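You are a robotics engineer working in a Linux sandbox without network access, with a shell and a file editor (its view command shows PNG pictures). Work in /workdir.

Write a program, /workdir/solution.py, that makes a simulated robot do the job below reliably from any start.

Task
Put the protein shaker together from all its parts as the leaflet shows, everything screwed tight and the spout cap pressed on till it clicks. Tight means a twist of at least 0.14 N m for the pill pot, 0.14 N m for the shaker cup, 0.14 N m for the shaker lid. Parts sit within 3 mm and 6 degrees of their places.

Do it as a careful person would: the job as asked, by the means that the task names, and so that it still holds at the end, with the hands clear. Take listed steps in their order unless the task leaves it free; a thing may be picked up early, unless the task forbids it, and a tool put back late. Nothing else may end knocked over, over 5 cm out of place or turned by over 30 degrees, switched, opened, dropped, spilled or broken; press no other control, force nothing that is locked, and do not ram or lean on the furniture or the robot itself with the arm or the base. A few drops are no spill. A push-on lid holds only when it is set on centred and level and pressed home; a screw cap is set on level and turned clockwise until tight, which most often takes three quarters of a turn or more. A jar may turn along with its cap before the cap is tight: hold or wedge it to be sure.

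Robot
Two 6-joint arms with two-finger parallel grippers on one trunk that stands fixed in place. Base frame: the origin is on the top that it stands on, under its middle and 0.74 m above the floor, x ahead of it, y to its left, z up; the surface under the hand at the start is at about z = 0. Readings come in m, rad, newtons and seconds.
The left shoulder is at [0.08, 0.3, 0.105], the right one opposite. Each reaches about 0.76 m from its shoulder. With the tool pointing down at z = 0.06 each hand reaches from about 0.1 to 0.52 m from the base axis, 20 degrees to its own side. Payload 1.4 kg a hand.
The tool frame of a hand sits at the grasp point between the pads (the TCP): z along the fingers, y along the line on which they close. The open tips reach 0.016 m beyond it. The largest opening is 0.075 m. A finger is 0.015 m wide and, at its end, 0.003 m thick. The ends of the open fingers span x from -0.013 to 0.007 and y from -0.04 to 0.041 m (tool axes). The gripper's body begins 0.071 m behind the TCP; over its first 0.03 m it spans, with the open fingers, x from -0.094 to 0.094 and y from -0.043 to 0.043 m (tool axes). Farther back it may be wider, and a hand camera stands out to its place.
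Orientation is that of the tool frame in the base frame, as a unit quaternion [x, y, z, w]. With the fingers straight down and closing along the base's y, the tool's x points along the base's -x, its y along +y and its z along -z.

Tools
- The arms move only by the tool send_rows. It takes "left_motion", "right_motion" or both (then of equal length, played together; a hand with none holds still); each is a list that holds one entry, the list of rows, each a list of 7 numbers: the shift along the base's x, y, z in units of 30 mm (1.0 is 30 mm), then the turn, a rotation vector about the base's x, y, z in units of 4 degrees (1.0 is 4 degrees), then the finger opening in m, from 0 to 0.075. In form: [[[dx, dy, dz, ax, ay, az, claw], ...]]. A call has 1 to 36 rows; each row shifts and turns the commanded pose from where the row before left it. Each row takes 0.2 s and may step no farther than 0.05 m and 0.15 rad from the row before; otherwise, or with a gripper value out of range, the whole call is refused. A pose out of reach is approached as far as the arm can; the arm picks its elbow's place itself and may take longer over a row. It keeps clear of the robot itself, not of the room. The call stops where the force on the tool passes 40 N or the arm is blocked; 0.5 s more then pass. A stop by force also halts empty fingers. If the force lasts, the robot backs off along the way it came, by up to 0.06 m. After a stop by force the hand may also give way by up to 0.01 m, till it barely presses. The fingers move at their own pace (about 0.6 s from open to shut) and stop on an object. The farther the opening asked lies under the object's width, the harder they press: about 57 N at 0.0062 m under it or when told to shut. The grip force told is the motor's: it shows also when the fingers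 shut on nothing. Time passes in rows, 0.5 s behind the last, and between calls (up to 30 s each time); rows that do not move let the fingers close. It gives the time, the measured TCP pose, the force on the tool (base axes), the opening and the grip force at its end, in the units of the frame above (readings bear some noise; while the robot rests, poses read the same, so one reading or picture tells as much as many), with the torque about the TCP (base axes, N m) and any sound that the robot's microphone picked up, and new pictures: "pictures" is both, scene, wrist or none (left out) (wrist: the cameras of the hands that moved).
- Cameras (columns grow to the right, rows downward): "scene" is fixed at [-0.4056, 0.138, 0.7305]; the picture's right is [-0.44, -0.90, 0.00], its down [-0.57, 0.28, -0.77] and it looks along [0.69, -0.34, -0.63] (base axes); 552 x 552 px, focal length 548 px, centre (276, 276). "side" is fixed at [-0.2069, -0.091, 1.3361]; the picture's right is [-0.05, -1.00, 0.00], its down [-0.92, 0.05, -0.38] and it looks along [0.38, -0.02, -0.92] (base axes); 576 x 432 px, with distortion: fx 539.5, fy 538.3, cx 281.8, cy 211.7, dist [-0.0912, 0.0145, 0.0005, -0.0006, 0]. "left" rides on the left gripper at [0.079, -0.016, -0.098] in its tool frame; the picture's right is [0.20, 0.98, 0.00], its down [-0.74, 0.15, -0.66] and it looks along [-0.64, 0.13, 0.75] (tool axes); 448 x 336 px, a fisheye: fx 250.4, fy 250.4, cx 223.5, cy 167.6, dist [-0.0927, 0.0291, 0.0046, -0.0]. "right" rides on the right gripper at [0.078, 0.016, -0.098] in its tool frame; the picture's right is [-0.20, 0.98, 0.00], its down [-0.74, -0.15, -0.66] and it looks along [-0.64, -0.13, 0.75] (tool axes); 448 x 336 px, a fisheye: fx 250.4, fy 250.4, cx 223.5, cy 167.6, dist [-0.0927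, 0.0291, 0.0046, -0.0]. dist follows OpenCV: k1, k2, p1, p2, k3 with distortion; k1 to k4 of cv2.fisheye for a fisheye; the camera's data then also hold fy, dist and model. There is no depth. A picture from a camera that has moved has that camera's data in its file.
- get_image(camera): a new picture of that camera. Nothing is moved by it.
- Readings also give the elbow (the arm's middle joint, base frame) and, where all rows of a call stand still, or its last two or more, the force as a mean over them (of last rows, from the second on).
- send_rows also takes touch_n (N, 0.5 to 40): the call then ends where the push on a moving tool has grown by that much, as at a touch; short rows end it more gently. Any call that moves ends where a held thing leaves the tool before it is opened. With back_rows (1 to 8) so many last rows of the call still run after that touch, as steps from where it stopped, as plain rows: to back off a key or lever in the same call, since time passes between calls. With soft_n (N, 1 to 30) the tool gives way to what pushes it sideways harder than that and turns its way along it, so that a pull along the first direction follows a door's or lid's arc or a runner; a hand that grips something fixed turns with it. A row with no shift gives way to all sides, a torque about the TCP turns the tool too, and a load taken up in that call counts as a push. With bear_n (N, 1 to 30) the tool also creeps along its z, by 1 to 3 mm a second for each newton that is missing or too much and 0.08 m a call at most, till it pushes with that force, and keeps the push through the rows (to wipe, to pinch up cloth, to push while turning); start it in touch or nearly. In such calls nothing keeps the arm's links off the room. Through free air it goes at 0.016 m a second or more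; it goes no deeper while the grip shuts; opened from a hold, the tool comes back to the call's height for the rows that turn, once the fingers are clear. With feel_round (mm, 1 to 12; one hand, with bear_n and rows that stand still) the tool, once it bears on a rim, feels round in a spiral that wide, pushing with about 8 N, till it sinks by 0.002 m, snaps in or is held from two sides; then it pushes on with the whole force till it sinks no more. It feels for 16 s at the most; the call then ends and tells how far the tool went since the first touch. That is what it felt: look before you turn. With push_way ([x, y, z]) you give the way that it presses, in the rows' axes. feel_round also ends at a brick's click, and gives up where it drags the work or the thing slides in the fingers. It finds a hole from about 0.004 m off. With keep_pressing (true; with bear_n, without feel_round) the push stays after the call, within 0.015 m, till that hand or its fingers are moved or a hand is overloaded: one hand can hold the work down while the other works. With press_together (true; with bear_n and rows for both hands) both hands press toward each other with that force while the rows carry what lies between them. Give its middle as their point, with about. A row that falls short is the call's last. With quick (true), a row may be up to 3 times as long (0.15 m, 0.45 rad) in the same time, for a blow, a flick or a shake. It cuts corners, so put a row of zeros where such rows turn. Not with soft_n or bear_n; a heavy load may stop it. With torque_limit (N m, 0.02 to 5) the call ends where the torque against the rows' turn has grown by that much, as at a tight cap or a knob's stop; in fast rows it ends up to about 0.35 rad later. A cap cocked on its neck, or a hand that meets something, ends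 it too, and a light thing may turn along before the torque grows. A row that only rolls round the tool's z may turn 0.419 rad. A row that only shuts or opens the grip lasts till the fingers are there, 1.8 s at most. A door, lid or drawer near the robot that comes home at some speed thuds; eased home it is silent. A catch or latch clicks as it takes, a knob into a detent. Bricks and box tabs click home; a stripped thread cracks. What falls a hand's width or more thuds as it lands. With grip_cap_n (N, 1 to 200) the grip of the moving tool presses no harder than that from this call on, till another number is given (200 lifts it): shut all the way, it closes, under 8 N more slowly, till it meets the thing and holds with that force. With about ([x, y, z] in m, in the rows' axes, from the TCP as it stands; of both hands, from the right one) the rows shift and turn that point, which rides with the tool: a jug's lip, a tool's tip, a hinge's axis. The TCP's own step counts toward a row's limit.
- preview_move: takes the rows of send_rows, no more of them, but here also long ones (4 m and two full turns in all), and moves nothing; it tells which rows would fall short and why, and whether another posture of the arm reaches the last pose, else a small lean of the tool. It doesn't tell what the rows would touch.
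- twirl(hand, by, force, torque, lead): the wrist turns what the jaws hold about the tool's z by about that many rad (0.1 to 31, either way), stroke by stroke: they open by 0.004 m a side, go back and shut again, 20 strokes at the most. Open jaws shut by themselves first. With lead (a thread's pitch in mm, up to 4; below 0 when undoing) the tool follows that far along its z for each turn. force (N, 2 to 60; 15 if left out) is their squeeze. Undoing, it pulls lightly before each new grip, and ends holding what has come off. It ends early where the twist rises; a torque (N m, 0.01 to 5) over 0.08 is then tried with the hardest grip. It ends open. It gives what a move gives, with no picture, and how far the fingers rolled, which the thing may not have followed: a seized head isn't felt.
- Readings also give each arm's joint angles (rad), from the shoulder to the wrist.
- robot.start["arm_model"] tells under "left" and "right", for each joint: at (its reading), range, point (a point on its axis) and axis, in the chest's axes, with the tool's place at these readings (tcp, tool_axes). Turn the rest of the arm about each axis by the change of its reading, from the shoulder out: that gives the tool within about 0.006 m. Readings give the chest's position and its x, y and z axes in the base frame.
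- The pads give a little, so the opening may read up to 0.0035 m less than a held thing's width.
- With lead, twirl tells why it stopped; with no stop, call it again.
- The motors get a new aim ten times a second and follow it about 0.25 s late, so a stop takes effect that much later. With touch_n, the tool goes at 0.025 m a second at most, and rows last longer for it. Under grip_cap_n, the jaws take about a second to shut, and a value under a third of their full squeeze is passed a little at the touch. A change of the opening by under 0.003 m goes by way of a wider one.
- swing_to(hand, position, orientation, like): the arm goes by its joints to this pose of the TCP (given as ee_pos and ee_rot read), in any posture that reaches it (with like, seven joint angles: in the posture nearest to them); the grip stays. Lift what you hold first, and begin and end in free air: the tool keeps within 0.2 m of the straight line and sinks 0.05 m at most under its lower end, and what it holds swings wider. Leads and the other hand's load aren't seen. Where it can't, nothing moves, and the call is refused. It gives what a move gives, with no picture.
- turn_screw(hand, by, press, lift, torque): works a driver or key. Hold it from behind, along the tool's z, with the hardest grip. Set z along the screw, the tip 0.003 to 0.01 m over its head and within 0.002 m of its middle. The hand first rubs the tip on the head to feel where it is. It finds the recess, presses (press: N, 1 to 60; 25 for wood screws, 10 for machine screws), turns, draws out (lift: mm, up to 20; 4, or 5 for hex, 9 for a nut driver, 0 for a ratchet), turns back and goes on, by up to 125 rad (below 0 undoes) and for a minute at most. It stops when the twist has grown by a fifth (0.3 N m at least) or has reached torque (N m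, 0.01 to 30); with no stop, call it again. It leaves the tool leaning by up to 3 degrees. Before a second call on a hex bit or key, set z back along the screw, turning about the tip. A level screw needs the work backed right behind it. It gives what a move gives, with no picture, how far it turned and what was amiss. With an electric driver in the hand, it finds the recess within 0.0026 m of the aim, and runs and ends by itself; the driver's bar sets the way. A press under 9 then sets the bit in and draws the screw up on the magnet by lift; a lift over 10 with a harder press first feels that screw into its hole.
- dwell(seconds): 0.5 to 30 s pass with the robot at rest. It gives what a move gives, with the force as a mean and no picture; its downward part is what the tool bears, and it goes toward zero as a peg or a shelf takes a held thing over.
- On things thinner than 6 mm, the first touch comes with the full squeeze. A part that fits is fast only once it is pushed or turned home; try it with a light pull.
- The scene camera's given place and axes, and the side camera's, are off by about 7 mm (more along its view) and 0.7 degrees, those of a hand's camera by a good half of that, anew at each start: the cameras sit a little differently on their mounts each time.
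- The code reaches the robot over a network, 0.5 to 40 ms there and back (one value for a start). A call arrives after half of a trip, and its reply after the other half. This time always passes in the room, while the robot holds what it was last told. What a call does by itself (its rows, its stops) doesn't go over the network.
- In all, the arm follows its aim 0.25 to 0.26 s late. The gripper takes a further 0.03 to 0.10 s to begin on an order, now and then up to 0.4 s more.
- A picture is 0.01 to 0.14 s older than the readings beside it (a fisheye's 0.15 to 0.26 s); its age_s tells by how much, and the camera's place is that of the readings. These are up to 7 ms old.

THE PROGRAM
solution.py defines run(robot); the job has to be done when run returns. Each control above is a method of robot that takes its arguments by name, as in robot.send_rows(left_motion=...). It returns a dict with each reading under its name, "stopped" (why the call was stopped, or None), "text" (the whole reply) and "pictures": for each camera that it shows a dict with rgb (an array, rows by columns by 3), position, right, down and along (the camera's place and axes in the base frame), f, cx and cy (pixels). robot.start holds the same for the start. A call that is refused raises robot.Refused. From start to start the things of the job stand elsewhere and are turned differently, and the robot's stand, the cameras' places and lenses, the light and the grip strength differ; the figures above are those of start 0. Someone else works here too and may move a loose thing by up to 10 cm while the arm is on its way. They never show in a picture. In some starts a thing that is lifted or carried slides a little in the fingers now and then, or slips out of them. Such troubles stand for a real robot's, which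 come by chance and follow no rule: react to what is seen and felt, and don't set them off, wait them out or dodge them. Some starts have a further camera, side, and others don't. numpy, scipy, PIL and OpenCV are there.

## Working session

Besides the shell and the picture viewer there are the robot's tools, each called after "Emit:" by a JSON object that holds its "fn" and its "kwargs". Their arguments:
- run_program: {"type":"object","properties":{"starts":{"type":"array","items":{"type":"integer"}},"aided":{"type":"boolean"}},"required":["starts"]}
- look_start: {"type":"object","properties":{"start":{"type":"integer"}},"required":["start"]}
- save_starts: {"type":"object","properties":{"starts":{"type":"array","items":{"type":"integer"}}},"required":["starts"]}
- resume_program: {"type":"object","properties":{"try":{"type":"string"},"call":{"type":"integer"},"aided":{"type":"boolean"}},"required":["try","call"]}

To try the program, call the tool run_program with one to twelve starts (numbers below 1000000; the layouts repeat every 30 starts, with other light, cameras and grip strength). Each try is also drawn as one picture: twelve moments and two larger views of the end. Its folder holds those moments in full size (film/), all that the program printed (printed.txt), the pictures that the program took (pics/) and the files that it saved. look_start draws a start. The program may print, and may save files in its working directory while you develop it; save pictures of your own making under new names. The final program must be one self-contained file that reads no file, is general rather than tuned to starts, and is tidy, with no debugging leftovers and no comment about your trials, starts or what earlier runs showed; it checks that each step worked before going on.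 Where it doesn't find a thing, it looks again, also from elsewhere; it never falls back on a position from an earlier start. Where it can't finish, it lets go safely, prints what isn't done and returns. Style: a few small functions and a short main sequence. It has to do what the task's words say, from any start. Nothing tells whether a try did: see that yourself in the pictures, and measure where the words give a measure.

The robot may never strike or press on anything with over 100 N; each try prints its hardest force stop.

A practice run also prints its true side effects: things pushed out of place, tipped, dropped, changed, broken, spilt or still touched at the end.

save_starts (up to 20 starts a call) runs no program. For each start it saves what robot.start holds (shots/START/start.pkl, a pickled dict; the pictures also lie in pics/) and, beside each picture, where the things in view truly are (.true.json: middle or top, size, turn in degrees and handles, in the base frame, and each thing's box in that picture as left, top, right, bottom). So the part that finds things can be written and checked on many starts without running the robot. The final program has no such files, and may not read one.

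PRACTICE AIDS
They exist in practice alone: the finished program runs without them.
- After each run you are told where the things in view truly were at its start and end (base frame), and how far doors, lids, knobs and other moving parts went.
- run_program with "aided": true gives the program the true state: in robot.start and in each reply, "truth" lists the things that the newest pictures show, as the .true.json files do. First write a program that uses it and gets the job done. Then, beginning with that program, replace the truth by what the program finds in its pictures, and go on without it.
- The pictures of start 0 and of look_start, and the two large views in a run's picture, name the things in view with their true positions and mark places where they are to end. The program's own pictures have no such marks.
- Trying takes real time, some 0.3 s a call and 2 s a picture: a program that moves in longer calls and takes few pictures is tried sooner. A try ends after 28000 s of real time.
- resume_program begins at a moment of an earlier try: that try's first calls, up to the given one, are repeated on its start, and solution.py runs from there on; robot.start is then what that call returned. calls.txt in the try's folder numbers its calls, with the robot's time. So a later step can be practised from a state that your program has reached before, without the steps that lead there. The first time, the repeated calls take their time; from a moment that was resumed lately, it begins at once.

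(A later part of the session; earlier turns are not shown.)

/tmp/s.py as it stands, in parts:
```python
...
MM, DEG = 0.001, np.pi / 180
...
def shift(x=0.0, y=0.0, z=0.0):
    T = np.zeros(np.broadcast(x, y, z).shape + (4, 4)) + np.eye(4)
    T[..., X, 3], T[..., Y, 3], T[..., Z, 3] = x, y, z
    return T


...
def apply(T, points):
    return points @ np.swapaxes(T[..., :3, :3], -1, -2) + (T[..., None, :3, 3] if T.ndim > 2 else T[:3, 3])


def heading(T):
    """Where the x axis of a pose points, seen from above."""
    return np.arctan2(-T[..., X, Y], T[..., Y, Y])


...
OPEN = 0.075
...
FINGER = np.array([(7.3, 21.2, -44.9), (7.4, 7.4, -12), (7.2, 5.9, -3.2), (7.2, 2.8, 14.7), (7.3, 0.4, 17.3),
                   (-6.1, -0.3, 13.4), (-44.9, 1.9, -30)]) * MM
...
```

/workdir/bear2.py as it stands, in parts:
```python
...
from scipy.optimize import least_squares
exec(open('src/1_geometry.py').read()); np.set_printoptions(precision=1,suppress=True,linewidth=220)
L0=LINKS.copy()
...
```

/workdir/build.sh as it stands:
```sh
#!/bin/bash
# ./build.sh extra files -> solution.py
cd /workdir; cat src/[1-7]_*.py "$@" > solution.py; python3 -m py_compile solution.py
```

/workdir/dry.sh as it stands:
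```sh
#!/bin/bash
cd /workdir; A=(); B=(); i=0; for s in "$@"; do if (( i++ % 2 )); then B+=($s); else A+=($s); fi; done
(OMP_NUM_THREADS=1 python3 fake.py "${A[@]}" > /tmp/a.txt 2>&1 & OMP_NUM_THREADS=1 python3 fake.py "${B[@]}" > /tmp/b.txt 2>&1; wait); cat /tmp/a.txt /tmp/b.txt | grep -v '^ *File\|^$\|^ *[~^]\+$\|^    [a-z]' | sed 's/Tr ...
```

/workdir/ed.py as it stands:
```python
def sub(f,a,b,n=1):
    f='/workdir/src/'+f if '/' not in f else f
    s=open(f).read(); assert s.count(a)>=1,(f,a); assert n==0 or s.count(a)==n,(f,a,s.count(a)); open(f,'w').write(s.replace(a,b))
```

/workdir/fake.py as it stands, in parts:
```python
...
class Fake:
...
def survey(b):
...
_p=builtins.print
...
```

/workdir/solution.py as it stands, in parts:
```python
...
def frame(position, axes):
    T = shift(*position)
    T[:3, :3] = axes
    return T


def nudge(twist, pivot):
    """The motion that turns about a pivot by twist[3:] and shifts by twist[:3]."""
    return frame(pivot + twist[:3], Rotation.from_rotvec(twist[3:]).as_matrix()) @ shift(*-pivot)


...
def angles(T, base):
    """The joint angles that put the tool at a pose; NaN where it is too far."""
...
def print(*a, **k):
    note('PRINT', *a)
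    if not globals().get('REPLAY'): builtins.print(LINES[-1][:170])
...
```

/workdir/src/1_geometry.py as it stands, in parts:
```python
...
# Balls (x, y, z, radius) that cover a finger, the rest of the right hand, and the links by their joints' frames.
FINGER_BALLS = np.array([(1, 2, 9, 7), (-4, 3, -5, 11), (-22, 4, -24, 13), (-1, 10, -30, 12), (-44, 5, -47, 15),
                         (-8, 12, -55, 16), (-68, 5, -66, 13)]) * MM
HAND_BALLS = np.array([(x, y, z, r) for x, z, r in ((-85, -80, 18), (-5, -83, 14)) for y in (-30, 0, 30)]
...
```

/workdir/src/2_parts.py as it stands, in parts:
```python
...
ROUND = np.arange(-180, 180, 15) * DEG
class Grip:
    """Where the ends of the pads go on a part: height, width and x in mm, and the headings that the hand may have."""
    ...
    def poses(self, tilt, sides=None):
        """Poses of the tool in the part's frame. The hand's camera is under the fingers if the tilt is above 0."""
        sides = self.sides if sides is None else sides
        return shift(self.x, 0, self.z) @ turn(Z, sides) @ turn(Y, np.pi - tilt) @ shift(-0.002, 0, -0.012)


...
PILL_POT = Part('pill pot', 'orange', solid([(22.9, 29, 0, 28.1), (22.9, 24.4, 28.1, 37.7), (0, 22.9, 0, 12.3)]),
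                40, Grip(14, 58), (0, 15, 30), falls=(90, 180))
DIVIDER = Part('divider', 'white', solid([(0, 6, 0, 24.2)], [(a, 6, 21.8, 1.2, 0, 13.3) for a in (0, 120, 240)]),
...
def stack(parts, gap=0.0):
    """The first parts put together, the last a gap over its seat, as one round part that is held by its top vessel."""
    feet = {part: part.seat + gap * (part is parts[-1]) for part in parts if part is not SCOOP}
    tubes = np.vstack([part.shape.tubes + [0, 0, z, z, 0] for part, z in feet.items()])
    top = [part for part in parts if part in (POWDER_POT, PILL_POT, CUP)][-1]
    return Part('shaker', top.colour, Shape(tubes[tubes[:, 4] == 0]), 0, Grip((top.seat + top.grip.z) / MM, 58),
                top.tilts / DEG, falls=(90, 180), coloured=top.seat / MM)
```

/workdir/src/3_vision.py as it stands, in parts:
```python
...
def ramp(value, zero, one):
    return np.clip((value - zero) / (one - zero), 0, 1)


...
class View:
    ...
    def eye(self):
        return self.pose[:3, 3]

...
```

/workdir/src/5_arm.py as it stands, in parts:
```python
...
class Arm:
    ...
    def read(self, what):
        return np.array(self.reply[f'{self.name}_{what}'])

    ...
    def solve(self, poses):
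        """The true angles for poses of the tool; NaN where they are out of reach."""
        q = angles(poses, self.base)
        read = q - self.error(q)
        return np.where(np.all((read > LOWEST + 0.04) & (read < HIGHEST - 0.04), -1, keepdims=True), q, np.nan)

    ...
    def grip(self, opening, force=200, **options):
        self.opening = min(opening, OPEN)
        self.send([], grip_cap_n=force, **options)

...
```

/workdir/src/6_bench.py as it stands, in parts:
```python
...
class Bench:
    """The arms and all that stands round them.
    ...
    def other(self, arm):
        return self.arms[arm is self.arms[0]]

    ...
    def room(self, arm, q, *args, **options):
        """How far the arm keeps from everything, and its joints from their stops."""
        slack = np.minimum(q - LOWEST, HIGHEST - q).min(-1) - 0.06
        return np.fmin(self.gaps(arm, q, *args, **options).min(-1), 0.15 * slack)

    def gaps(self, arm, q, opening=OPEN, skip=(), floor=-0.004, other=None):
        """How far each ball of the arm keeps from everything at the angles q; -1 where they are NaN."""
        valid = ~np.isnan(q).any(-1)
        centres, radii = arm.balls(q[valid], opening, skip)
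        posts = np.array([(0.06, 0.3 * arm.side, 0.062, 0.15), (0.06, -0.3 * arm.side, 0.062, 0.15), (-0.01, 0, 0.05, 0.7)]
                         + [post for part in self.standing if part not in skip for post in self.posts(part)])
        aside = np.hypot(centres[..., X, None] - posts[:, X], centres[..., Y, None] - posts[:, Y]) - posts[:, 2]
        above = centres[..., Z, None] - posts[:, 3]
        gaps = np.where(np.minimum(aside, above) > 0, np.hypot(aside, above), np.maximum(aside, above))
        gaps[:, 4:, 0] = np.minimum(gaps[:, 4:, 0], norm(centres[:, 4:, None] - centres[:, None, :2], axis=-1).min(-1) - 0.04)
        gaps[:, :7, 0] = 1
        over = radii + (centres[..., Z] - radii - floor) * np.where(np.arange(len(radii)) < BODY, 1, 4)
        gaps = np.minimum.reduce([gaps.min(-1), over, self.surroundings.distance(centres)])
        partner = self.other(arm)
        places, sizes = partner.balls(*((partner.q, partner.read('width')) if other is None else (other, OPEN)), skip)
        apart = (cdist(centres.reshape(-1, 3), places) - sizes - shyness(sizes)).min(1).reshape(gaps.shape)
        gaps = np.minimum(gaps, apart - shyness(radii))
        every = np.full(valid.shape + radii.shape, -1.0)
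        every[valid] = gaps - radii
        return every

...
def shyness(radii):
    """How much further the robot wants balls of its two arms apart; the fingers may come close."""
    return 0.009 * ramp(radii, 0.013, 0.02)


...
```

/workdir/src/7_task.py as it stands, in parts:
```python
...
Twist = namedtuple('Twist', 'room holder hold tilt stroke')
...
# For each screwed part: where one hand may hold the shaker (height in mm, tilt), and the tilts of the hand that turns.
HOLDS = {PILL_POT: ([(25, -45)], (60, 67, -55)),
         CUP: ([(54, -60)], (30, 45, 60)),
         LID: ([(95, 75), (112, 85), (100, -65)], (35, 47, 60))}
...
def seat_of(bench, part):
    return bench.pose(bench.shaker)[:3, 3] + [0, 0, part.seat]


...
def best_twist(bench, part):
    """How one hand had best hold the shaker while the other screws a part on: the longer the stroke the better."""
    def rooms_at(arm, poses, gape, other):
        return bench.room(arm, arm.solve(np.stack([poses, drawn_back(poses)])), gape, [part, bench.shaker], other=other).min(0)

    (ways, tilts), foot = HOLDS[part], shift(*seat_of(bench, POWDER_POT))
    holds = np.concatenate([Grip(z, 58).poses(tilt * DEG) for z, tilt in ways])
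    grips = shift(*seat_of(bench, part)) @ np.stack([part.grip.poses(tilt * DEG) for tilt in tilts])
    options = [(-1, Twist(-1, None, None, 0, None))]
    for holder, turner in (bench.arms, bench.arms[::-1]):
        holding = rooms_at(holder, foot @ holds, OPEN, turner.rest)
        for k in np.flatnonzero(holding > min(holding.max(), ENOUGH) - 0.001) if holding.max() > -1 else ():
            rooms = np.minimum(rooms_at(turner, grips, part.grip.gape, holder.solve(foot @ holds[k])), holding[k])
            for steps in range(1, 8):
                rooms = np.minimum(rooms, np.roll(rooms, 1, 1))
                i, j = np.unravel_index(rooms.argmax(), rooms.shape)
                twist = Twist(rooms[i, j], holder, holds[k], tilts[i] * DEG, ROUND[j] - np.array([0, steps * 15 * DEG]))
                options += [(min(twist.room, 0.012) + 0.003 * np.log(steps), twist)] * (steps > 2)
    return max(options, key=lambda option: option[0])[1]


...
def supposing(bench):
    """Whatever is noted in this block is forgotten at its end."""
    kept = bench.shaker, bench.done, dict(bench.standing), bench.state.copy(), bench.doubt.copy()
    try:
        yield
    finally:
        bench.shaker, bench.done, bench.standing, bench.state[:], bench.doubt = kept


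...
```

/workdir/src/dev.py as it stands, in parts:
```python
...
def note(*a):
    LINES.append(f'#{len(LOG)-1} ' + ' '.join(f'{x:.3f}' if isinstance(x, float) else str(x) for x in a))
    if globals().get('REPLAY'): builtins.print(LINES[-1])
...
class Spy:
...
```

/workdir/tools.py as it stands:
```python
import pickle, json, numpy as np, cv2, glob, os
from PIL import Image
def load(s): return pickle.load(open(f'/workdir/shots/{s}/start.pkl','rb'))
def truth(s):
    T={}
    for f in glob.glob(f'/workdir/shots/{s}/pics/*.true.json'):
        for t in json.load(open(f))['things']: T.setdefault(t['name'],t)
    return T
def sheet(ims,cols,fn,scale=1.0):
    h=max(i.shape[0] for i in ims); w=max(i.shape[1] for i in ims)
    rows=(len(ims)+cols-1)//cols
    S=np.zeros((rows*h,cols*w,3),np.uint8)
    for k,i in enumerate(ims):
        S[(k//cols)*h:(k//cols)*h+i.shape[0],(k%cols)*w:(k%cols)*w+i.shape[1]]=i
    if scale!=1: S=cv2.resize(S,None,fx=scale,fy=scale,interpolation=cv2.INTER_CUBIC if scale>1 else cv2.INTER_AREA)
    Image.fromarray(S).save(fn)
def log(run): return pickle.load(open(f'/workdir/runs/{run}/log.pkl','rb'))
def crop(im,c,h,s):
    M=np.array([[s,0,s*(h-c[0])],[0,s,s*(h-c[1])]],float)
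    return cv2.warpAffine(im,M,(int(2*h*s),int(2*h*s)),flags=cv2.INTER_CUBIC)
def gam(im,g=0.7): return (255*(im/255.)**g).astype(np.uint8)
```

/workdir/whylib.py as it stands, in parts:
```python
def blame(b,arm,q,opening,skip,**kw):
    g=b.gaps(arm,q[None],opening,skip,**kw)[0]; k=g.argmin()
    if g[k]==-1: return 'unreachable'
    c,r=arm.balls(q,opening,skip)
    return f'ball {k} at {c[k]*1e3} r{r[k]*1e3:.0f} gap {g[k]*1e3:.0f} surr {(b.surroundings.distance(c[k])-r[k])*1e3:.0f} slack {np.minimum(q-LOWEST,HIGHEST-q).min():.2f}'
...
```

```bash
cd /workdir && python3 - <<'E'
from ed import sub
sub('7_task.py',"""    kept = bench.shaker, bench.done, dict(bench.standing), bench.state.copy(), bench.doubt.copy()
""","""    kept = bench.shaker, bench.done, bench.standing, bench.state.copy(), bench.doubt.copy()
    bench.standing = dict(bench.standing)
""")
E
./build.sh src/dev.py; cat > t.py <<'E'
import sys; ks=sys.argv[1:]; sys.argv=sys.argv[:1]
exec(open('fake.py').read()); exec(open('whylib.py').read())
b=Bench(Spy(Fake(3))); survey(b); b.standing={b.shaker:np.eye(4)}; b.note(b.shaker,shift(0.3,0),0.01)
for part in HOLDS:
    t=_time.process_time(); tw=best_twist(b,part); h=tw.holder; u=b.other(h); _p(part.name,_time.process_time()-t,tw.room,h.name,np.degrees([heading(tw.hold),tw.tilt,*tw.stroke]))
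    H=shift(0.3,0)@tw.hold; _p(blame(b,h,h.solve(H),OPEN,[b.shaker],other=u.rest))
    for s in np.linspace(*tw.stroke,4):
        _p('  ',blame(b,u,u.solve(shift(0.3,0,part.seat)@part.grip.poses(tw.tilt,s)),part.grip.gape,[b.shaker],other=h.solve(H)))
E
python3 t.py
```

```text
pill pot 0.026131220000000344 -6.888894610975003e-05 left [60. 67. 90. 30.]
ball 12 at [337.3 124.6  28.5] r18 gap 15 surr 151 slack 0.56
   ball 24 at [339.5  -2.4  56.1] r7 gap -0 surr 179 slack 0.60
   ball 21 at [ 231.4 -135.9   20.4] r20 gap 4 surr 253 slack 0.42
   ball 21 at [ 189.1 -104.2   20.4] r20 gap 4 surr 268 slack 0.36
   ball 31 at [278.2  33.   56.1] r7 gap -0 surr 232 slack 0.44
cup 0.00921718699999996 0.010008934939538909 left [60. 60. 75.  0.]
ball 12 at [335.6 121.7  24.7] r18 gap 11 surr 151 slack 0.49
   ball 24 at [337.6 -12.2 187.9] r7 gap 19 surr 239 slack 0.77
   ball 24 at [328.9 -27.  187.9] r7 gap 35 surr 247 slack 0.69
   ball 31 at [281.4  34.9 187.9] r7 gap 26 surr 287 slack 0.78
   ball 31 at [297.9  39.5 187.9] r7 gap 10 surr 272 slack 0.60
lid 0.047661045999999985 0.024591252138829987 left [-105.   60.   90.   15.]
ball 21 at [320.1 144.7  40.7] r20 gap 25 surr 169 slack 0.29
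   ball 24 at [322.   -2.1 248.4] r7 gap 46 surr 279 slack 0.74
   ball 31 at [279.2   7.4 248.4] r7 gap 48 surr 317 slack 0.74
   ball 31 at [284.3  15.5 248.4] r7 gap 41 surr 312 slack 0.73
   ball 31 at [292.3  20.7 248.4] r7 gap 36 surr 305 slack 0.79
```

```bash
cd /workdir && python3 - <<'E'
from ed import sub
sub('7_task.py',"([(25, -45)], (60, 67, -55))","([(22, -45)], (57, 62, 67, -55))")
sub('2_parts.py',"40, Grip(14, 58), (0, 15, 30), falls=(90, 180))","40, Grip(18, 58), (0, 15, 30), Grip(14, 58), (90, 180))")
E
./build.sh src/dev.py; python3 t.py | head -6;  time ./dry.sh 17 3 0 4 9 12
```

```text
pill pot 0.030997103999999887 0.002368304531519444 left [45. 67. 90.  0.]
ball 12 at [368.3 110.7  25.5] r18 gap 12 surr 123 slack 0.40
   ball 24 at [339.5  -2.4  60.1] r7 gap 2 surr 180 slack 0.61
   ball 21 at [ 208.8 -121.9   24.4] r20 gap 8 surr 274 slack 0.38
   ball 21 at [160.1 -60.   24.4] r20 gap 8 surr 240 slack 0.44
   ball 31 at [297.6  39.5  60.1] r7 gap 2 surr 216 slack 0.48
start 17: shake l0 28; MOVE to [295. 245.]; scoop l0 20; # 28 
Trouble: there is no room to put the pill pot on
calls 28 cpu 43
start 0: scoop l0 34; MOVE to [190. 210.]; scoop l15 15; carry r0 16; MOVE to [ 155. -385.]; shake r0 22; MOVE to [400. -70.]; # 51 
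Trouble: there is no room to put the pill pot on
calls 51 cpu 57
start 9: shake l0 19; MOVE to [ 260. -105.]; scoop l45 10; MOVE to [190. 140.]; scoop l15 19; # 39 
Trouble: there is no room to put the pill pot on
calls 39 cpu 42
start 3: shake r0 20; MOVE to [225.  70.]; scoop l0 20; # 30 
Trouble: there is no room to put the pill pot on
calls 30 cpu 53
start 4: shake r0 28; MOVE to [365.  -0.]; scoop r15 19; # 28 
Trouble: there is no room to put the pill pot on
calls 28 cpu 37
start 12: shake l0 33; MOVE to [ 190. -105.]; scoop r0 20; # 30 
Trouble: there is no room to put the pill pot on
calls 30 cpu 39
real	2m23.668s
user	4m30.520s
sys	0m1.256s
```

```bash
cd /workdir && cat > t2.py <<'E'
import sys; sys.argv=sys.argv[:1]
exec(open('fake.py').read())
from scipy.spatial import cKDTree
def cloud(T,op):
    f=np.vstack([FINGER,[(0.008,0.022,-0.07),(-0.045,0,-0.07),(0.007,0,-0.07),(-0.075,0,-0.07),(-0.006,0.003,0.0134)]])+[0,op/2,0]
    w=np.random.default_rng(0).dirichlet(np.ones(len(f))*0.08,20000); p=w@f
    return apply(T,np.vstack([p,p*[1,-1,1]]))
for hz,ht,tz in ((22,-45,18),(20,-42,18),(22,-45,20)):
  H=cKDTree(cloud(Grip(hz,58).poses(ht*DEG,0),0.058))
  for tt in (57,62,67):
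    _p(hz,ht,tz,tt,[round(H.query(cloud(shift(z=0.04)@Grip(tz,58).poses(tt*DEG,s*DEG),0.072))[0].min()*1e3,1) for s in (0,15,30,45,60,75)])
E
python3 t2.py
```

```text
22 -45 18 57 [np.float64(13.8), np.float64(7.3), np.float64(1.4), np.float64(0.2), np.float64(0.2), np.float64(0.0)]
22 -45 18 62 [np.float64(13.4), np.float64(7.0), np.float64(1.1), np.float64(0.2), np.float64(0.1), np.float64(0.1)]
22 -45 18 67 [np.float64(13.1), np.float64(6.7), np.float64(1.2), np.float64(0.1), np.float64(0.2), np.float64(0.1)]
20 -42 18 57 [np.float64(13.9), np.float64(7.1), np.float64(1.5), np.float64(0.1), np.float64(0.1), np.float64(0.1)]
20 -42 18 62 [np.float64(13.6), np.float64(6.8), np.float64(1.0), np.float64(0.1), np.float64(0.1), np.float64(0.1)]
20 -42 18 67 [np.float64(13.3), np.float64(6.5), np.float64(0.7), np.float64(0.1), np.float64(0.1), np.float64(0.1)]
22 -45 20 57 [np.float64(15.1), np.float64(8.7), np.float64(3.0), np.float64(0.7), np.float64(0.8), np.float64(0.2)]
22 -45 20 62 [np.float64(14.8), np.float64(8.4), np.float64(2.9), np.float64(0.5), np.float64(0.2), np.float64(0.2)]
22 -45 20 67 [np.float64(14.5), np.float64(8.1), np.float64(2.5), np.float64(0.3), np.float64(0.2), np.float64(0.1)]
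```

```bash
cd /workdir && python3 - <<'E'
from ed import sub
sub('1_geometry.py',"(-4, 3, -5, 11), (-22, 4, -24, 13), (-1, 10, -30, 12), (-44, 5, -47, 15),\n                         (-8, 12, -55, 16), (-68, 5, -66, 13)]","(-4, 3, -5, 11), (0, 5, -17, 9), (-22, 4, -24, 13), (-3, 10, -31, 12),\n                         (-44, 5, -47, 15), (-8, 12, -55, 16), (-68, 5, -66, 13)]")
sub('6_bench.py',"(other, OPEN)), skip)","(other, 0.058)), skip)")
sub('6_bench.py',"return 0.009 * ramp(radii, 0.013, 0.02)","return 0.0105 * ramp(radii, 0.012, 0.02) - 0.0015")
E
./build.sh src/dev.py; cat > t.py <<'E'
import sys; ks=sys.argv[1:]; sys.argv=sys.argv[:1]
exec(open('fake.py').read()); exec(open('whylib.py').read())
b=Bench(Spy(Fake(3))); survey(b); b.standing={b.shaker:np.eye(4)}; b.note(b.shaker,shift(0.3,0),0.01)
h,u=b.arms; H=shift(0.3,0)@Grip(22,58).poses(-45*DEG,60*DEG)
for t in (52,57,62,67):
  _p(t,np.array([b.room(u,u.solve(shift(0.3,0,0.04)@PILL_POT.grip.poses(t*DEG,(60+s)*DEG))[None],0.072,[b.shaker],other=h.solve(H))[0]*1e3 for s in range(-60,61,10)]))
E
python3 t.py
```

```text
52 [ -3.6  -2.9  -2.6  -2.6  -3.   -3.7  -6.6 -10.9 -15.5 -20.3 -25.2 -30.2 -35.2]
57 [  1.2   2.5   2.2   4.9   7.4   6.4   3.5  -0.7  -5.2 -10.1 -15.1 -20.4 -25.7]
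62 [  1.    2.3   2.1   4.9   9.2  13.2  13.6   9.5   5.    0.2  -4.9 -10.3 -15.7]
67 [ 0.9  2.1  2.   4.9  8.4  8.4  8.4  8.4  8.4  4.9  2.  -0.1 -5.5]
```

```bash
cd /workdir && python3 - <<'E'
from ed import sub
sub('6_bench.py',"return 0.0105 * ramp(radii, 0.012, 0.02) - 0.0015","return 0.009 * ramp(radii, 0.013, 0.02)")
sub('7_task.py',"([(22, -45)], (57, 62, 67, -55))","([(22, -45)], (61, 65, -55))")
sub('7_task.py',"""    grips = shift(*seat_of(bench, part)) @ np.stack([part.grip.poses(tilt * DEG) for tilt in tilts])
""","")
sub('7_task.py',"""            rooms = np.minimum(rooms_at(turner, grips, part.grip.gape, holder.solve(foot @ holds[k])), holding[k])
            for steps in range(1, 8):
                rooms = np.minimum(rooms, np.roll(rooms, 1, 1))
                i, j = np.unravel_index(rooms.argmax(), rooms.shape)
                twist = Twist(rooms[i, j], holder, holds[k], tilts[i] * DEG, ROUND[j] - np.array([0, steps * 15 * DEG]))
                options += [(min(twist.room, 0.012) + 0.003 * np.log(steps), twist)] * (steps > 2)
""","""            sides = heading(holds[k]) + np.arange(0, 360, 10) * DEG
            grips = shift(*seat_of(bench, part)) @ np.stack([part.grip.poses(tilt * DEG, sides) for tilt in tilts])
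            rooms = np.minimum(rooms_at(turner, grips, part.grip.gape, holder.solve(foot @ holds[k])), holding[k])
            for steps in range(1, 12):
                rooms = np.minimum(rooms, np.roll(rooms, 1, 1))
                i, j = np.unravel_index(rooms.argmax(), rooms.shape)
                twist = Twist(rooms[i, j], holder, holds[k], tilts[i] * DEG, sides[j] - np.array([0, steps * 10 * DEG]))
                options += [(min(twist.room, 0.012) + 0.003 * np.log(steps), twist)] * (steps > 3)
""")
E
./build.sh src/dev.py; time ./dry.sh 17 3 0 4 9 12
```

```text
start 17: shake l0 28; MOVE to [260.  -0.]; scoop l0 20; pill  l0 6; <r 6 t65 s40> divid l15 19; cup l30 11; <r 11 t45 s60> carry l38 19; mixin l38 19; lid l40 15; <r 15 t60 s80> spout r47 15; calls 188 cpu 31
start 0: scoop l0 34; MOVE to [190. 210.]; scoop l15 15; pill  l0 4; <r 4 t65 s40> divid r15 19; cup r30 10; <r 10 t60 s80> carry r38 19; mixin l38 19; lid r40 20; <l 20 t60 s90> spout l40 20; calls 185 cpu 22
start 9: shake l0 19; MOVE to [295. -70.]; scoop l45 10; MOVE to [225. 175.]; scoop l15 18; pill  l30 6; <l 6 t65 s40> divid r15 19; cup l50 11; <l 11 t45 s70> carry r38 19; # 116                                                                                        ~~~~~^^^^^^^
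Trouble: no free way for the left arm
calls 116 cpu 36
start 3: shake r0 20; MOVE to [190. 105.]; scoop l0 20; pill  r15 6; # 37 , line 1559, in run
Trouble: no free way for the left arm
calls 37 cpu 39
start 4: shake r0 28; MOVE to [ 365. -105.]; scoop r15 19; pill  r0 4; <r 4 t65 s40> divid r15 19; cup r30 5; <r 5 t60 s90> carry r38 19; mixin r38 19; lid r40 13; <l 13 t60 s90> spout r40 20; calls 185 cpu 32
start 12: shake l0 33; MOVE to [ 190. -105.]; shake r0 37; MOVE to [ 400. -175.]; scoop r0 20; pill  r15 6; <r 6 t65 s40> divid r15 19; # 86 
Trouble: there is no room to put the cup on
calls 86 cpu 58
real	2m10.021s
user	3m37.856s
sys	0m1.288s
```

Emit:
{"fn": "run_program", "kwargs": {"starts": [17,4], "aided": true}}

```text
start 17: the program ran to its end; ended at 279 s after 144 calls; force stops 0; side effects: none; picture: runs/027_start17/film.png
truly, at the start (base frame, m): powder pot middle [0.256, 0.309, 0.025], turned 6.0 degrees; powder scoop middle [0.206, 0.152, 0.022], turned 54.0 degrees; pill divider middle [0.467, 0.242, 0.012], turned 100.0 degrees; carry loop middle [0.148, 0.015, 0.004], turned 165.0 degrees; mixing grid middle [0.433, 0.314, 0.01], turned 85.0 degrees; pill pot middle [0.293, 0.515, 0.019], turned 97.0 degrees; shaker cup middle [0.391, 0.178, 0.081], turned 142.0 degrees; shaker lid middle [0.295, 0.13, 0.016], turned -35.0 degrees; spout cap middle [0.345, 0.003, 0.01], turned 88.0 degrees; pink day pod middle [0.408, -0.295, 0.014], turned -87.0 degrees; blue day pod middle [0.408, -0.225, 0.014], turned -84.0 degrees; purple day pod middle [0.326, -0.295, 0.014], turned -92.0 degrees; orange day pod middle [0.49, -0.26, 0.014], turned -95.0 degrees; green day pod middle [0.326, -0.225, 0.014], turned -93.0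 degrees; yellow day pod middle [0.244, -0.295, 0.014], turned -88.0 degrees; red day pod middle [0.244, -0.225, 0.014], turned -86.0 degrees
truly, at the end (base frame, m): powder pot middle [0.231, -0.039, 0.025], turned -56.0 degrees; powder scoop middle [0.23, -0.042, 0.026], turned 117.0 degrees; pill divider middle [0.467, 0.242, 0.012], turned 100.0 degrees; carry loop middle [0.148, 0.015, 0.004], turned 165.0 degrees; mixing grid middle [0.433, 0.314, 0.01], turned 85.0 degrees; pill pot middle [0.231, -0.039, 0.064], turned 50.0 degrees; shaker cup middle [0.391, 0.178, 0.081], turned 142.0 degrees; shaker lid middle [0.295, 0.13, 0.016], turned -35.0 degrees; spout cap middle [0.345, 0.003, 0.01], turned 88.0 degrees; red day pod middle [0.244, -0.225, 0.014], turned -86.0 degrees; green day pod middle [0.326, -0.225, 0.014], turned -93.0 degrees; yellow day pod middle [0.244, -0.295, 0.014], turned -88.0 degrees; purple day pod middle [0.326, -0.295, 0.014], turned -92.0 degrees; blue day pod middle [0.408, -0.225, 0.014], turned -84.0 degrees; pink day pod middle [0.408, -0.295, 0.014], turned -87.0 degrees; orange day pod middle [0.49, -0.26, 0.014], turned -95.0 degrees
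# 145 
  File "solution.py", line 1460, in put_on
    check_seated(bench, part, THREAD * (part in HOLDS), turned)
    ~~~~~~~~~~~~^^^^^^^^^^^^^^^^^^^^^^^^^^^^^^^^^^^^^^^^^^^^^^^
  File "solution.py", line 1446, in check_seated
    raise Trouble(f'the {part.name} does not sit right')
<run_path>.Trouble: the pill pot does not sit right

calls 145 cpu 65

start 4: the program ran to its end; ended at 192 s after 59 calls; force stops 0; side effects: shake scoop is still touched; picture: runs/027_start4/film.png
truly, at the start (base frame, m): powder pot middle [0.359, -0.123, 0.025], turned -166.0 degrees; powder scoop middle [0.441, -0.208, 0.022], turned 38.0 degrees; pill divider middle [0.087, -0.089, 0.012], turned 60.0 degrees; carry loop middle [0.513, -0.154, 0.004], turned -172.0 degrees; mixing grid middle [0.276, -0.175, 0.01], turned -145.0 degrees; pill pot middle [0.292, -0.041, 0.019], turned 173.0 degrees; shaker cup middle [0.252, -0.427, 0.081], turned -76.0 degrees; shaker lid middle [0.405, -0.288, 0.016], turned -116.0 degrees; spout cap middle [0.185, -0.096, 0.01], turned 129.0 degrees; red day pod middle [0.544, -0.482, 0.014], turned -41.0 degrees; green day pod middle [0.602, -0.424, 0.014], turned -48.0 degrees; blue day pod middle [0.66, -0.366, 0.014], turned -39.0 degrees; leaflet middle [0.522, 0.083, 0.133], turned -45.0 degrees; yellow day pod middle [0.593, -0.531, 0.014], turned -43.0 degrees; purple day pod middle [0.651, -0.473, 0.014], turned -47.0 degrees; pink day pod middle [0.709, -0.415, 0.014], turned -42.0 degrees
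truly, at the end (base frame, m): powder pot middle [0.227, 0.107, 0.025], turned -16.0 degrees; powder scoop middle [0.225, 0.111, 0.088], turned 76.0 degrees; pill divider middle [0.087, -0.089, 0.012], turned 60.0 degrees; carry loop middle [0.513, -0.154, 0.004], turned -172.0 degrees; mixing grid middle [0.276, -0.175, 0.01], turned -145.0 degrees; pill pot middle [0.292, -0.041, 0.019], turned 173.0 degrees; shaker cup middle [0.252, -0.427, 0.081], turned -76.0 degrees; shaker lid middle [0.405, -0.288, 0.016], turned -116.0 degrees; spout cap middle [0.185, -0.096, 0.01], turned 129.0 degrees; leaflet middle [0.522, 0.083, 0.133], turned -45.0 degrees
# 60 ^^^^^^^^^^^
  File "solution.py", line 657, in follow
    self.send(chain(path, self.plinth)[-1], **options)
    ~~~~~~~~~^^^^^^^^^^^^^^^^^^^^^^^^^^^^^^^^^^^^^^^^^
  File "solution.py", line 639, in send
    raise Trouble(self.reply['stopped'] or f'the {self.name} arm cannot reach')
<run_path>.Trouble: the left arm cannot reach

calls 60 cpu 65
```

```bash
cd /workdir && cut -c1-175 runs/027_start17/trace.txt | grep -v '^ *File\|^    \|^$' | tail -42; echo; cut -c1-175 runs/027_start4/trace.txt | grep -v '^$' | tail -32
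```

```text
#35 == choose_site powder pot
#35 relocate shaker left -0.985 0.332
#51 relocate shaker right 0.342 0.330
#51 relocate shaker left 0.342 0.330
#51 == put_on scoop
#59 watch [45. 30.] 0.280 worth 3.6 room 0.028 clear 0.044
#68       l eye s 0.36 0.44 [-2.6  2.1 59.7]
#68       r eye s 0.51 0.42 [-1.1  2.4 60.4]
#68 l sd [0.4 0.5 0.6] [-2.5  2.  60.2] lag [-0.   0.7 -1.1] F [ 1.4 -4.   0.4] Tz 0.010 w 0.0107 true [-2.  2. 58.] tilt 1 0 yaw 120.0 -53.0
#76       l eye s 0.36 0.43 [ 0.1  1.4 52.2]
#76       r eye s 0.48 0.33 [ 0.8  1.3 54.1]
#76 l sd [0.4 0.4 0.6] [ 0.1  1.5 53.2] lag [-0.8 -0.1 -1. ] F [ 0.9 -2.1  1.2] Tz 0.020 w 0.0107 true [ 1.  0. 50.] tilt 1 0 yaw 120.0 -53.0
#84       l eye s 0.37 0.43 [-0.4  1.  47.2]
#84       r eye s 0.48 0.38 [-0.4 -0.8 46.6]
#84 l sd [0.4 0.4 0.6] [ 0.3  0.  46.1] lag [-0.3 -0.5 -1.2] F [0.6 0.6 0.7] Tz -0.020 w 0.0107 true [ 1.  0. 45.] tilt 1 0 yaw 120.0 -53.0
#88       l eye s 0.37 0.38 [-0.8  1.4 40.6]
#88       r eye s 0.44 0.35 [ 2.6  2.  38.9]
#88 l sd [0.4 0.4 0.6] [ 0.   0.4 39.6] lag [ 0.1 -0.7 -0.4] F [ 0.  -0.9  1.4] Tz -0.040 w 0.0107 true [ 1.  0. 37.] tilt 1 0 yaw 120.0 -53.0
#94 l lowered [ 0.  0. 15.] lag [ 0.2 -1.3 -1.2] F [-1.   0.5 -1.1] Tz -0.050 w 0.0107 true [ 1. -1. 11.] tilt 1 0 yaw 120.0 -53.0
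#98       l eye s 0.38 0.35 [ 0.2 -0.4  2.4]
#98 l seated sd [1.8 2.4 4.4] [ 0.3 -0.4  2.4] lag [ 1.2 -3.8 -0.9] F [-0.7  1.4 -1.1] Tz -0.020 w 0.0187 true [ 1. -1.  0.] tilt 0 0 yaw 119.0 -53.0
#98 == put_on pill pot
#107 watch [105.  42.] 0.280 worth 3.6 room 0.028 clear 0.014
#116       l eye s 0.52 0.57 [ 0.4  0.8 22.2]
#116       r eye s 0.45 0.28 [ 1.  -9.7 25.2]
#116 l sd [0.5 0.4 0.7] [-0.4  0.6 24.2] lag [-0.6 -0.2 -0.2] F [ 0.5 -1.4  0.9] Tz 0.020 w 0.0565 true [ 0.  0. 23.] tilt 1 0 yaw 53.0 -53.0
#120       l eye s 0.51 0.55 [ 1.2 -0.1 14.5]
#120       r eye s 0.43 0.22 [ 1.7 -9.1 18.3]
#120 l sd [0.5 0.4 0.7] [ 0.2 -0.4 17.1] lag [ 0.3 -0.4 -0.7] F [-0.3  1.7  0.1] Tz 0.000 w 0.0565 true [ 1. -1. 16.] tilt 1 0 yaw 53.0 -53.0
#128       l eye s 0.51 0.55 [0.5 0.7 8.1]
#128       r eye s 0.42 0.23 [ 0.3 -4.5 12. ]
#128 l sd [0.5 0.4 0.7] [-0.6  0.5 11.1] lag [-0.2  0.4 -0.1] F [ 2.  -3.7  0.5] Tz -0.010 w 0.0565 true [ 0.  0. 10.] tilt 1 0 yaw 53.0 -53.0
#139       l eye s 0.55 0.56 [ 0.  -0.9  4. ]
#139       r eye s 0.26 0.21 [-0.4 13.2 -1. ]
#139 l sd [0.5 0.4 0.8] [ 1.3 -0.4  1. ] lag [ 0.  -0.1  0.9] F [ 1.2 -2.5  3.2] Tz 0.000 w 0.0565 true [ 0. -1.  4.] tilt 1 1 yaw 53.0 -53.0
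#140 l lowered [0.  0.  4.5] lag [-0.3 -0.4  1. ] F [ 2.1 -1.2  1.9] Tz 0.030 w 0.0565 true [ 0. -1.  4.] tilt 1 1 yaw 53.0 -53.0
#144       l eye s 0.58 0.58 [0.5 0.3 1.1]
#144       r eye s 0.25 0.38 [-3.3 12.9 -1.7]
#144 l seated sd [0.5 0.5 0.8] [-0.7  0.3  0.2] lag [ 0.5 -0.7 -2.4] F [ 0.8  0.1 -2.4] Tz 0.010 w 0.0706 true [0. 0. 5.] tilt 0 0 yaw 50.0 -56.0
#144 Traceback (most recent call last):
<run_path>.Trouble: the pill pot does not sit right

#34 == choose_site powder pot
#34 relocate shaker right 0.155 0.333
#49 relocate shaker left 0.348 0.333
#49 relocate shaker right 0.348 0.333
#49 == put_on scoop
#57 watch [-15.  42.] 0.280 worth 3.5 room 0.017 clear 0.038
#59 TEXT left hand out of reach, approached as far as the arm can: row 7 (row 7: the arm can't take that pose from this posture; short by 0.004 m and 0.017 rad)
#59 Traceback (most recent call last):
  File "solution.py", line 1559, in run
    try: _run(Spy(robot))
         ~~~~^^^^^^^^^^^^
  File "solution.py", line 1526, in run
    step(bench, part)
    ~~~~^^^^^^^^^^^^^
  File "solution.py", line 1455, in put_on
    seat = lower(bench, arm, side, SET_AT.get(part, 0))
  File "solution.py", line 1413, in lower
    watch(bench, bench.other(arm), mouth, mouth - (arm.pose @ arm.mount)[:3, 3])
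    ~~~~~^^^^^^^^^^^^^^^^^^^^^^^^^^^^^^^^^^^^^^^^^^^^^^^^^^^^^^^^^^^^^^^^^^^^^^^
  File "solution.py", line 1255, in watch
    travel(bench, eye, chain(q[k], eye.base)[-1])
    ~~~~~~^^^^^^^^^^^^^^^^^^^^^^^^^^^^^^^^^^^^^^^
  File "solution.py", line 953, in travel
    arm.follow(Pathfinder(bench, arm).route(goal), pace=0.35 if arm.load is bench.shaker else 0.8, rest=2)
    ~~~~~~~~~~^^^^^^^^^^^^^^^^^^^^^^^^^^^^^^^^^^^^^^^^^^^^^^^^^^^^^^^^^^^^^^^^^^^^^^^^^^^^^^^^^^^^^^^^^^^^
  File "solution.py", line 657, in follow
    self.send(chain(path, self.plinth)[-1], **options)
    ~~~~~~~~~^^^^^^^^^^^^^^^^^^^^^^^^^^^^^^^^^^^^^^^^^
  File "solution.py", line 639, in send
    raise Trouble(self.reply['stopped'] or f'the {self.name} arm cannot reach')
<run_path>.Trouble: the left arm cannot reach
```

```bash
cd /workdir && python3 replay.py 027_start17 116 144 | tail -1; python3 - <<'E'
from tools import *
REPLAY=True
exec(open('solution.py').read())
L=log('027_start4'); np.set_printoptions(precision=2)
for k in (58,59):
    n,kw,r=L[k]; builtins.print(k,list(kw),len(kw.get('left_motion',[[]])[0]),r['left_joint angles'],r['left_ee_pos'],r['right_ee_pos'],r['right_joint angles'])
r=L[58][2]; T=frame(np.array(r['left_ee_pos']),Rotation.from_quat(r['left_ee_rot']).as_matrix())
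for row in L[59][1]['left_motion'][0][:12]:
    T=nudge(np.r_[np.array(row[:3])*.03,np.array(row[3:6])*4*DEG],T[:3,3])@T; builtins.print(T[:3,3],angles(T,shift(.06,.3,.1053)))
E
```

```text
calls 145 cpu 69
58 ['left_motion'] 36 [1.669, -0.23, 0.0, 0.745, 1.367, 0.773, 0.656] [-0.0948, 0.1336, 0.5194] [0.2271, 0.1243, 0.1194] [1.185, 0.674, 0.0, 0.934, 1.253, 1.522, -0.063]
59 ['left_motion'] 32 [2.381, -0.564, 0.0, 1.018, 1.349, 1.119, 1.436] [-0.1114, 0.2916, 0.5218] [0.2271, 0.1243, 0.1194] [1.185, 0.674, 0.0, 0.934, 1.253, 1.522, -0.063]
[-0.11  0.16  0.52] [-1.75 -0.28  0.79  1.36  0.77 -0.77]
[-0.11  0.18  0.52] [-1.85 -0.33  0.83  1.36  0.73 -0.88]
[-0.12  0.21  0.52] [-1.94 -0.38  0.86  1.36  0.69 -0.99]
[-0.12  0.23  0.52] [-2.03 -0.43  0.9   1.36  0.66 -1.1 ]
[-0.12  0.26  0.52] [-2.12 -0.48  0.94  1.36  0.62 -1.21]
[-0.12  0.28  0.52] [-2.22 -0.52  0.98  1.36  0.57 -1.33]
[-0.11  0.3   0.52] [ 1.53 -0.21  0.84  3.52 -1.19  2.11]
[-0.12  0.28  0.51] [-2.3  -0.57  1.07  1.37  0.48 -1.44]
[-0.12  0.26  0.49] [-2.29 -0.57  1.13  1.38  0.42 -1.45]
[-0.12  0.24  0.47] [-2.28 -0.57  1.19  1.38  0.35 -1.46]
[-0.12  0.22  0.44] [-2.28 -0.56  1.25  1.39  0.28 -1.47]
[-0.12  0.21  0.42] [-2.28 -0.56  1.31  1.4   0.21 -1.48]
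```

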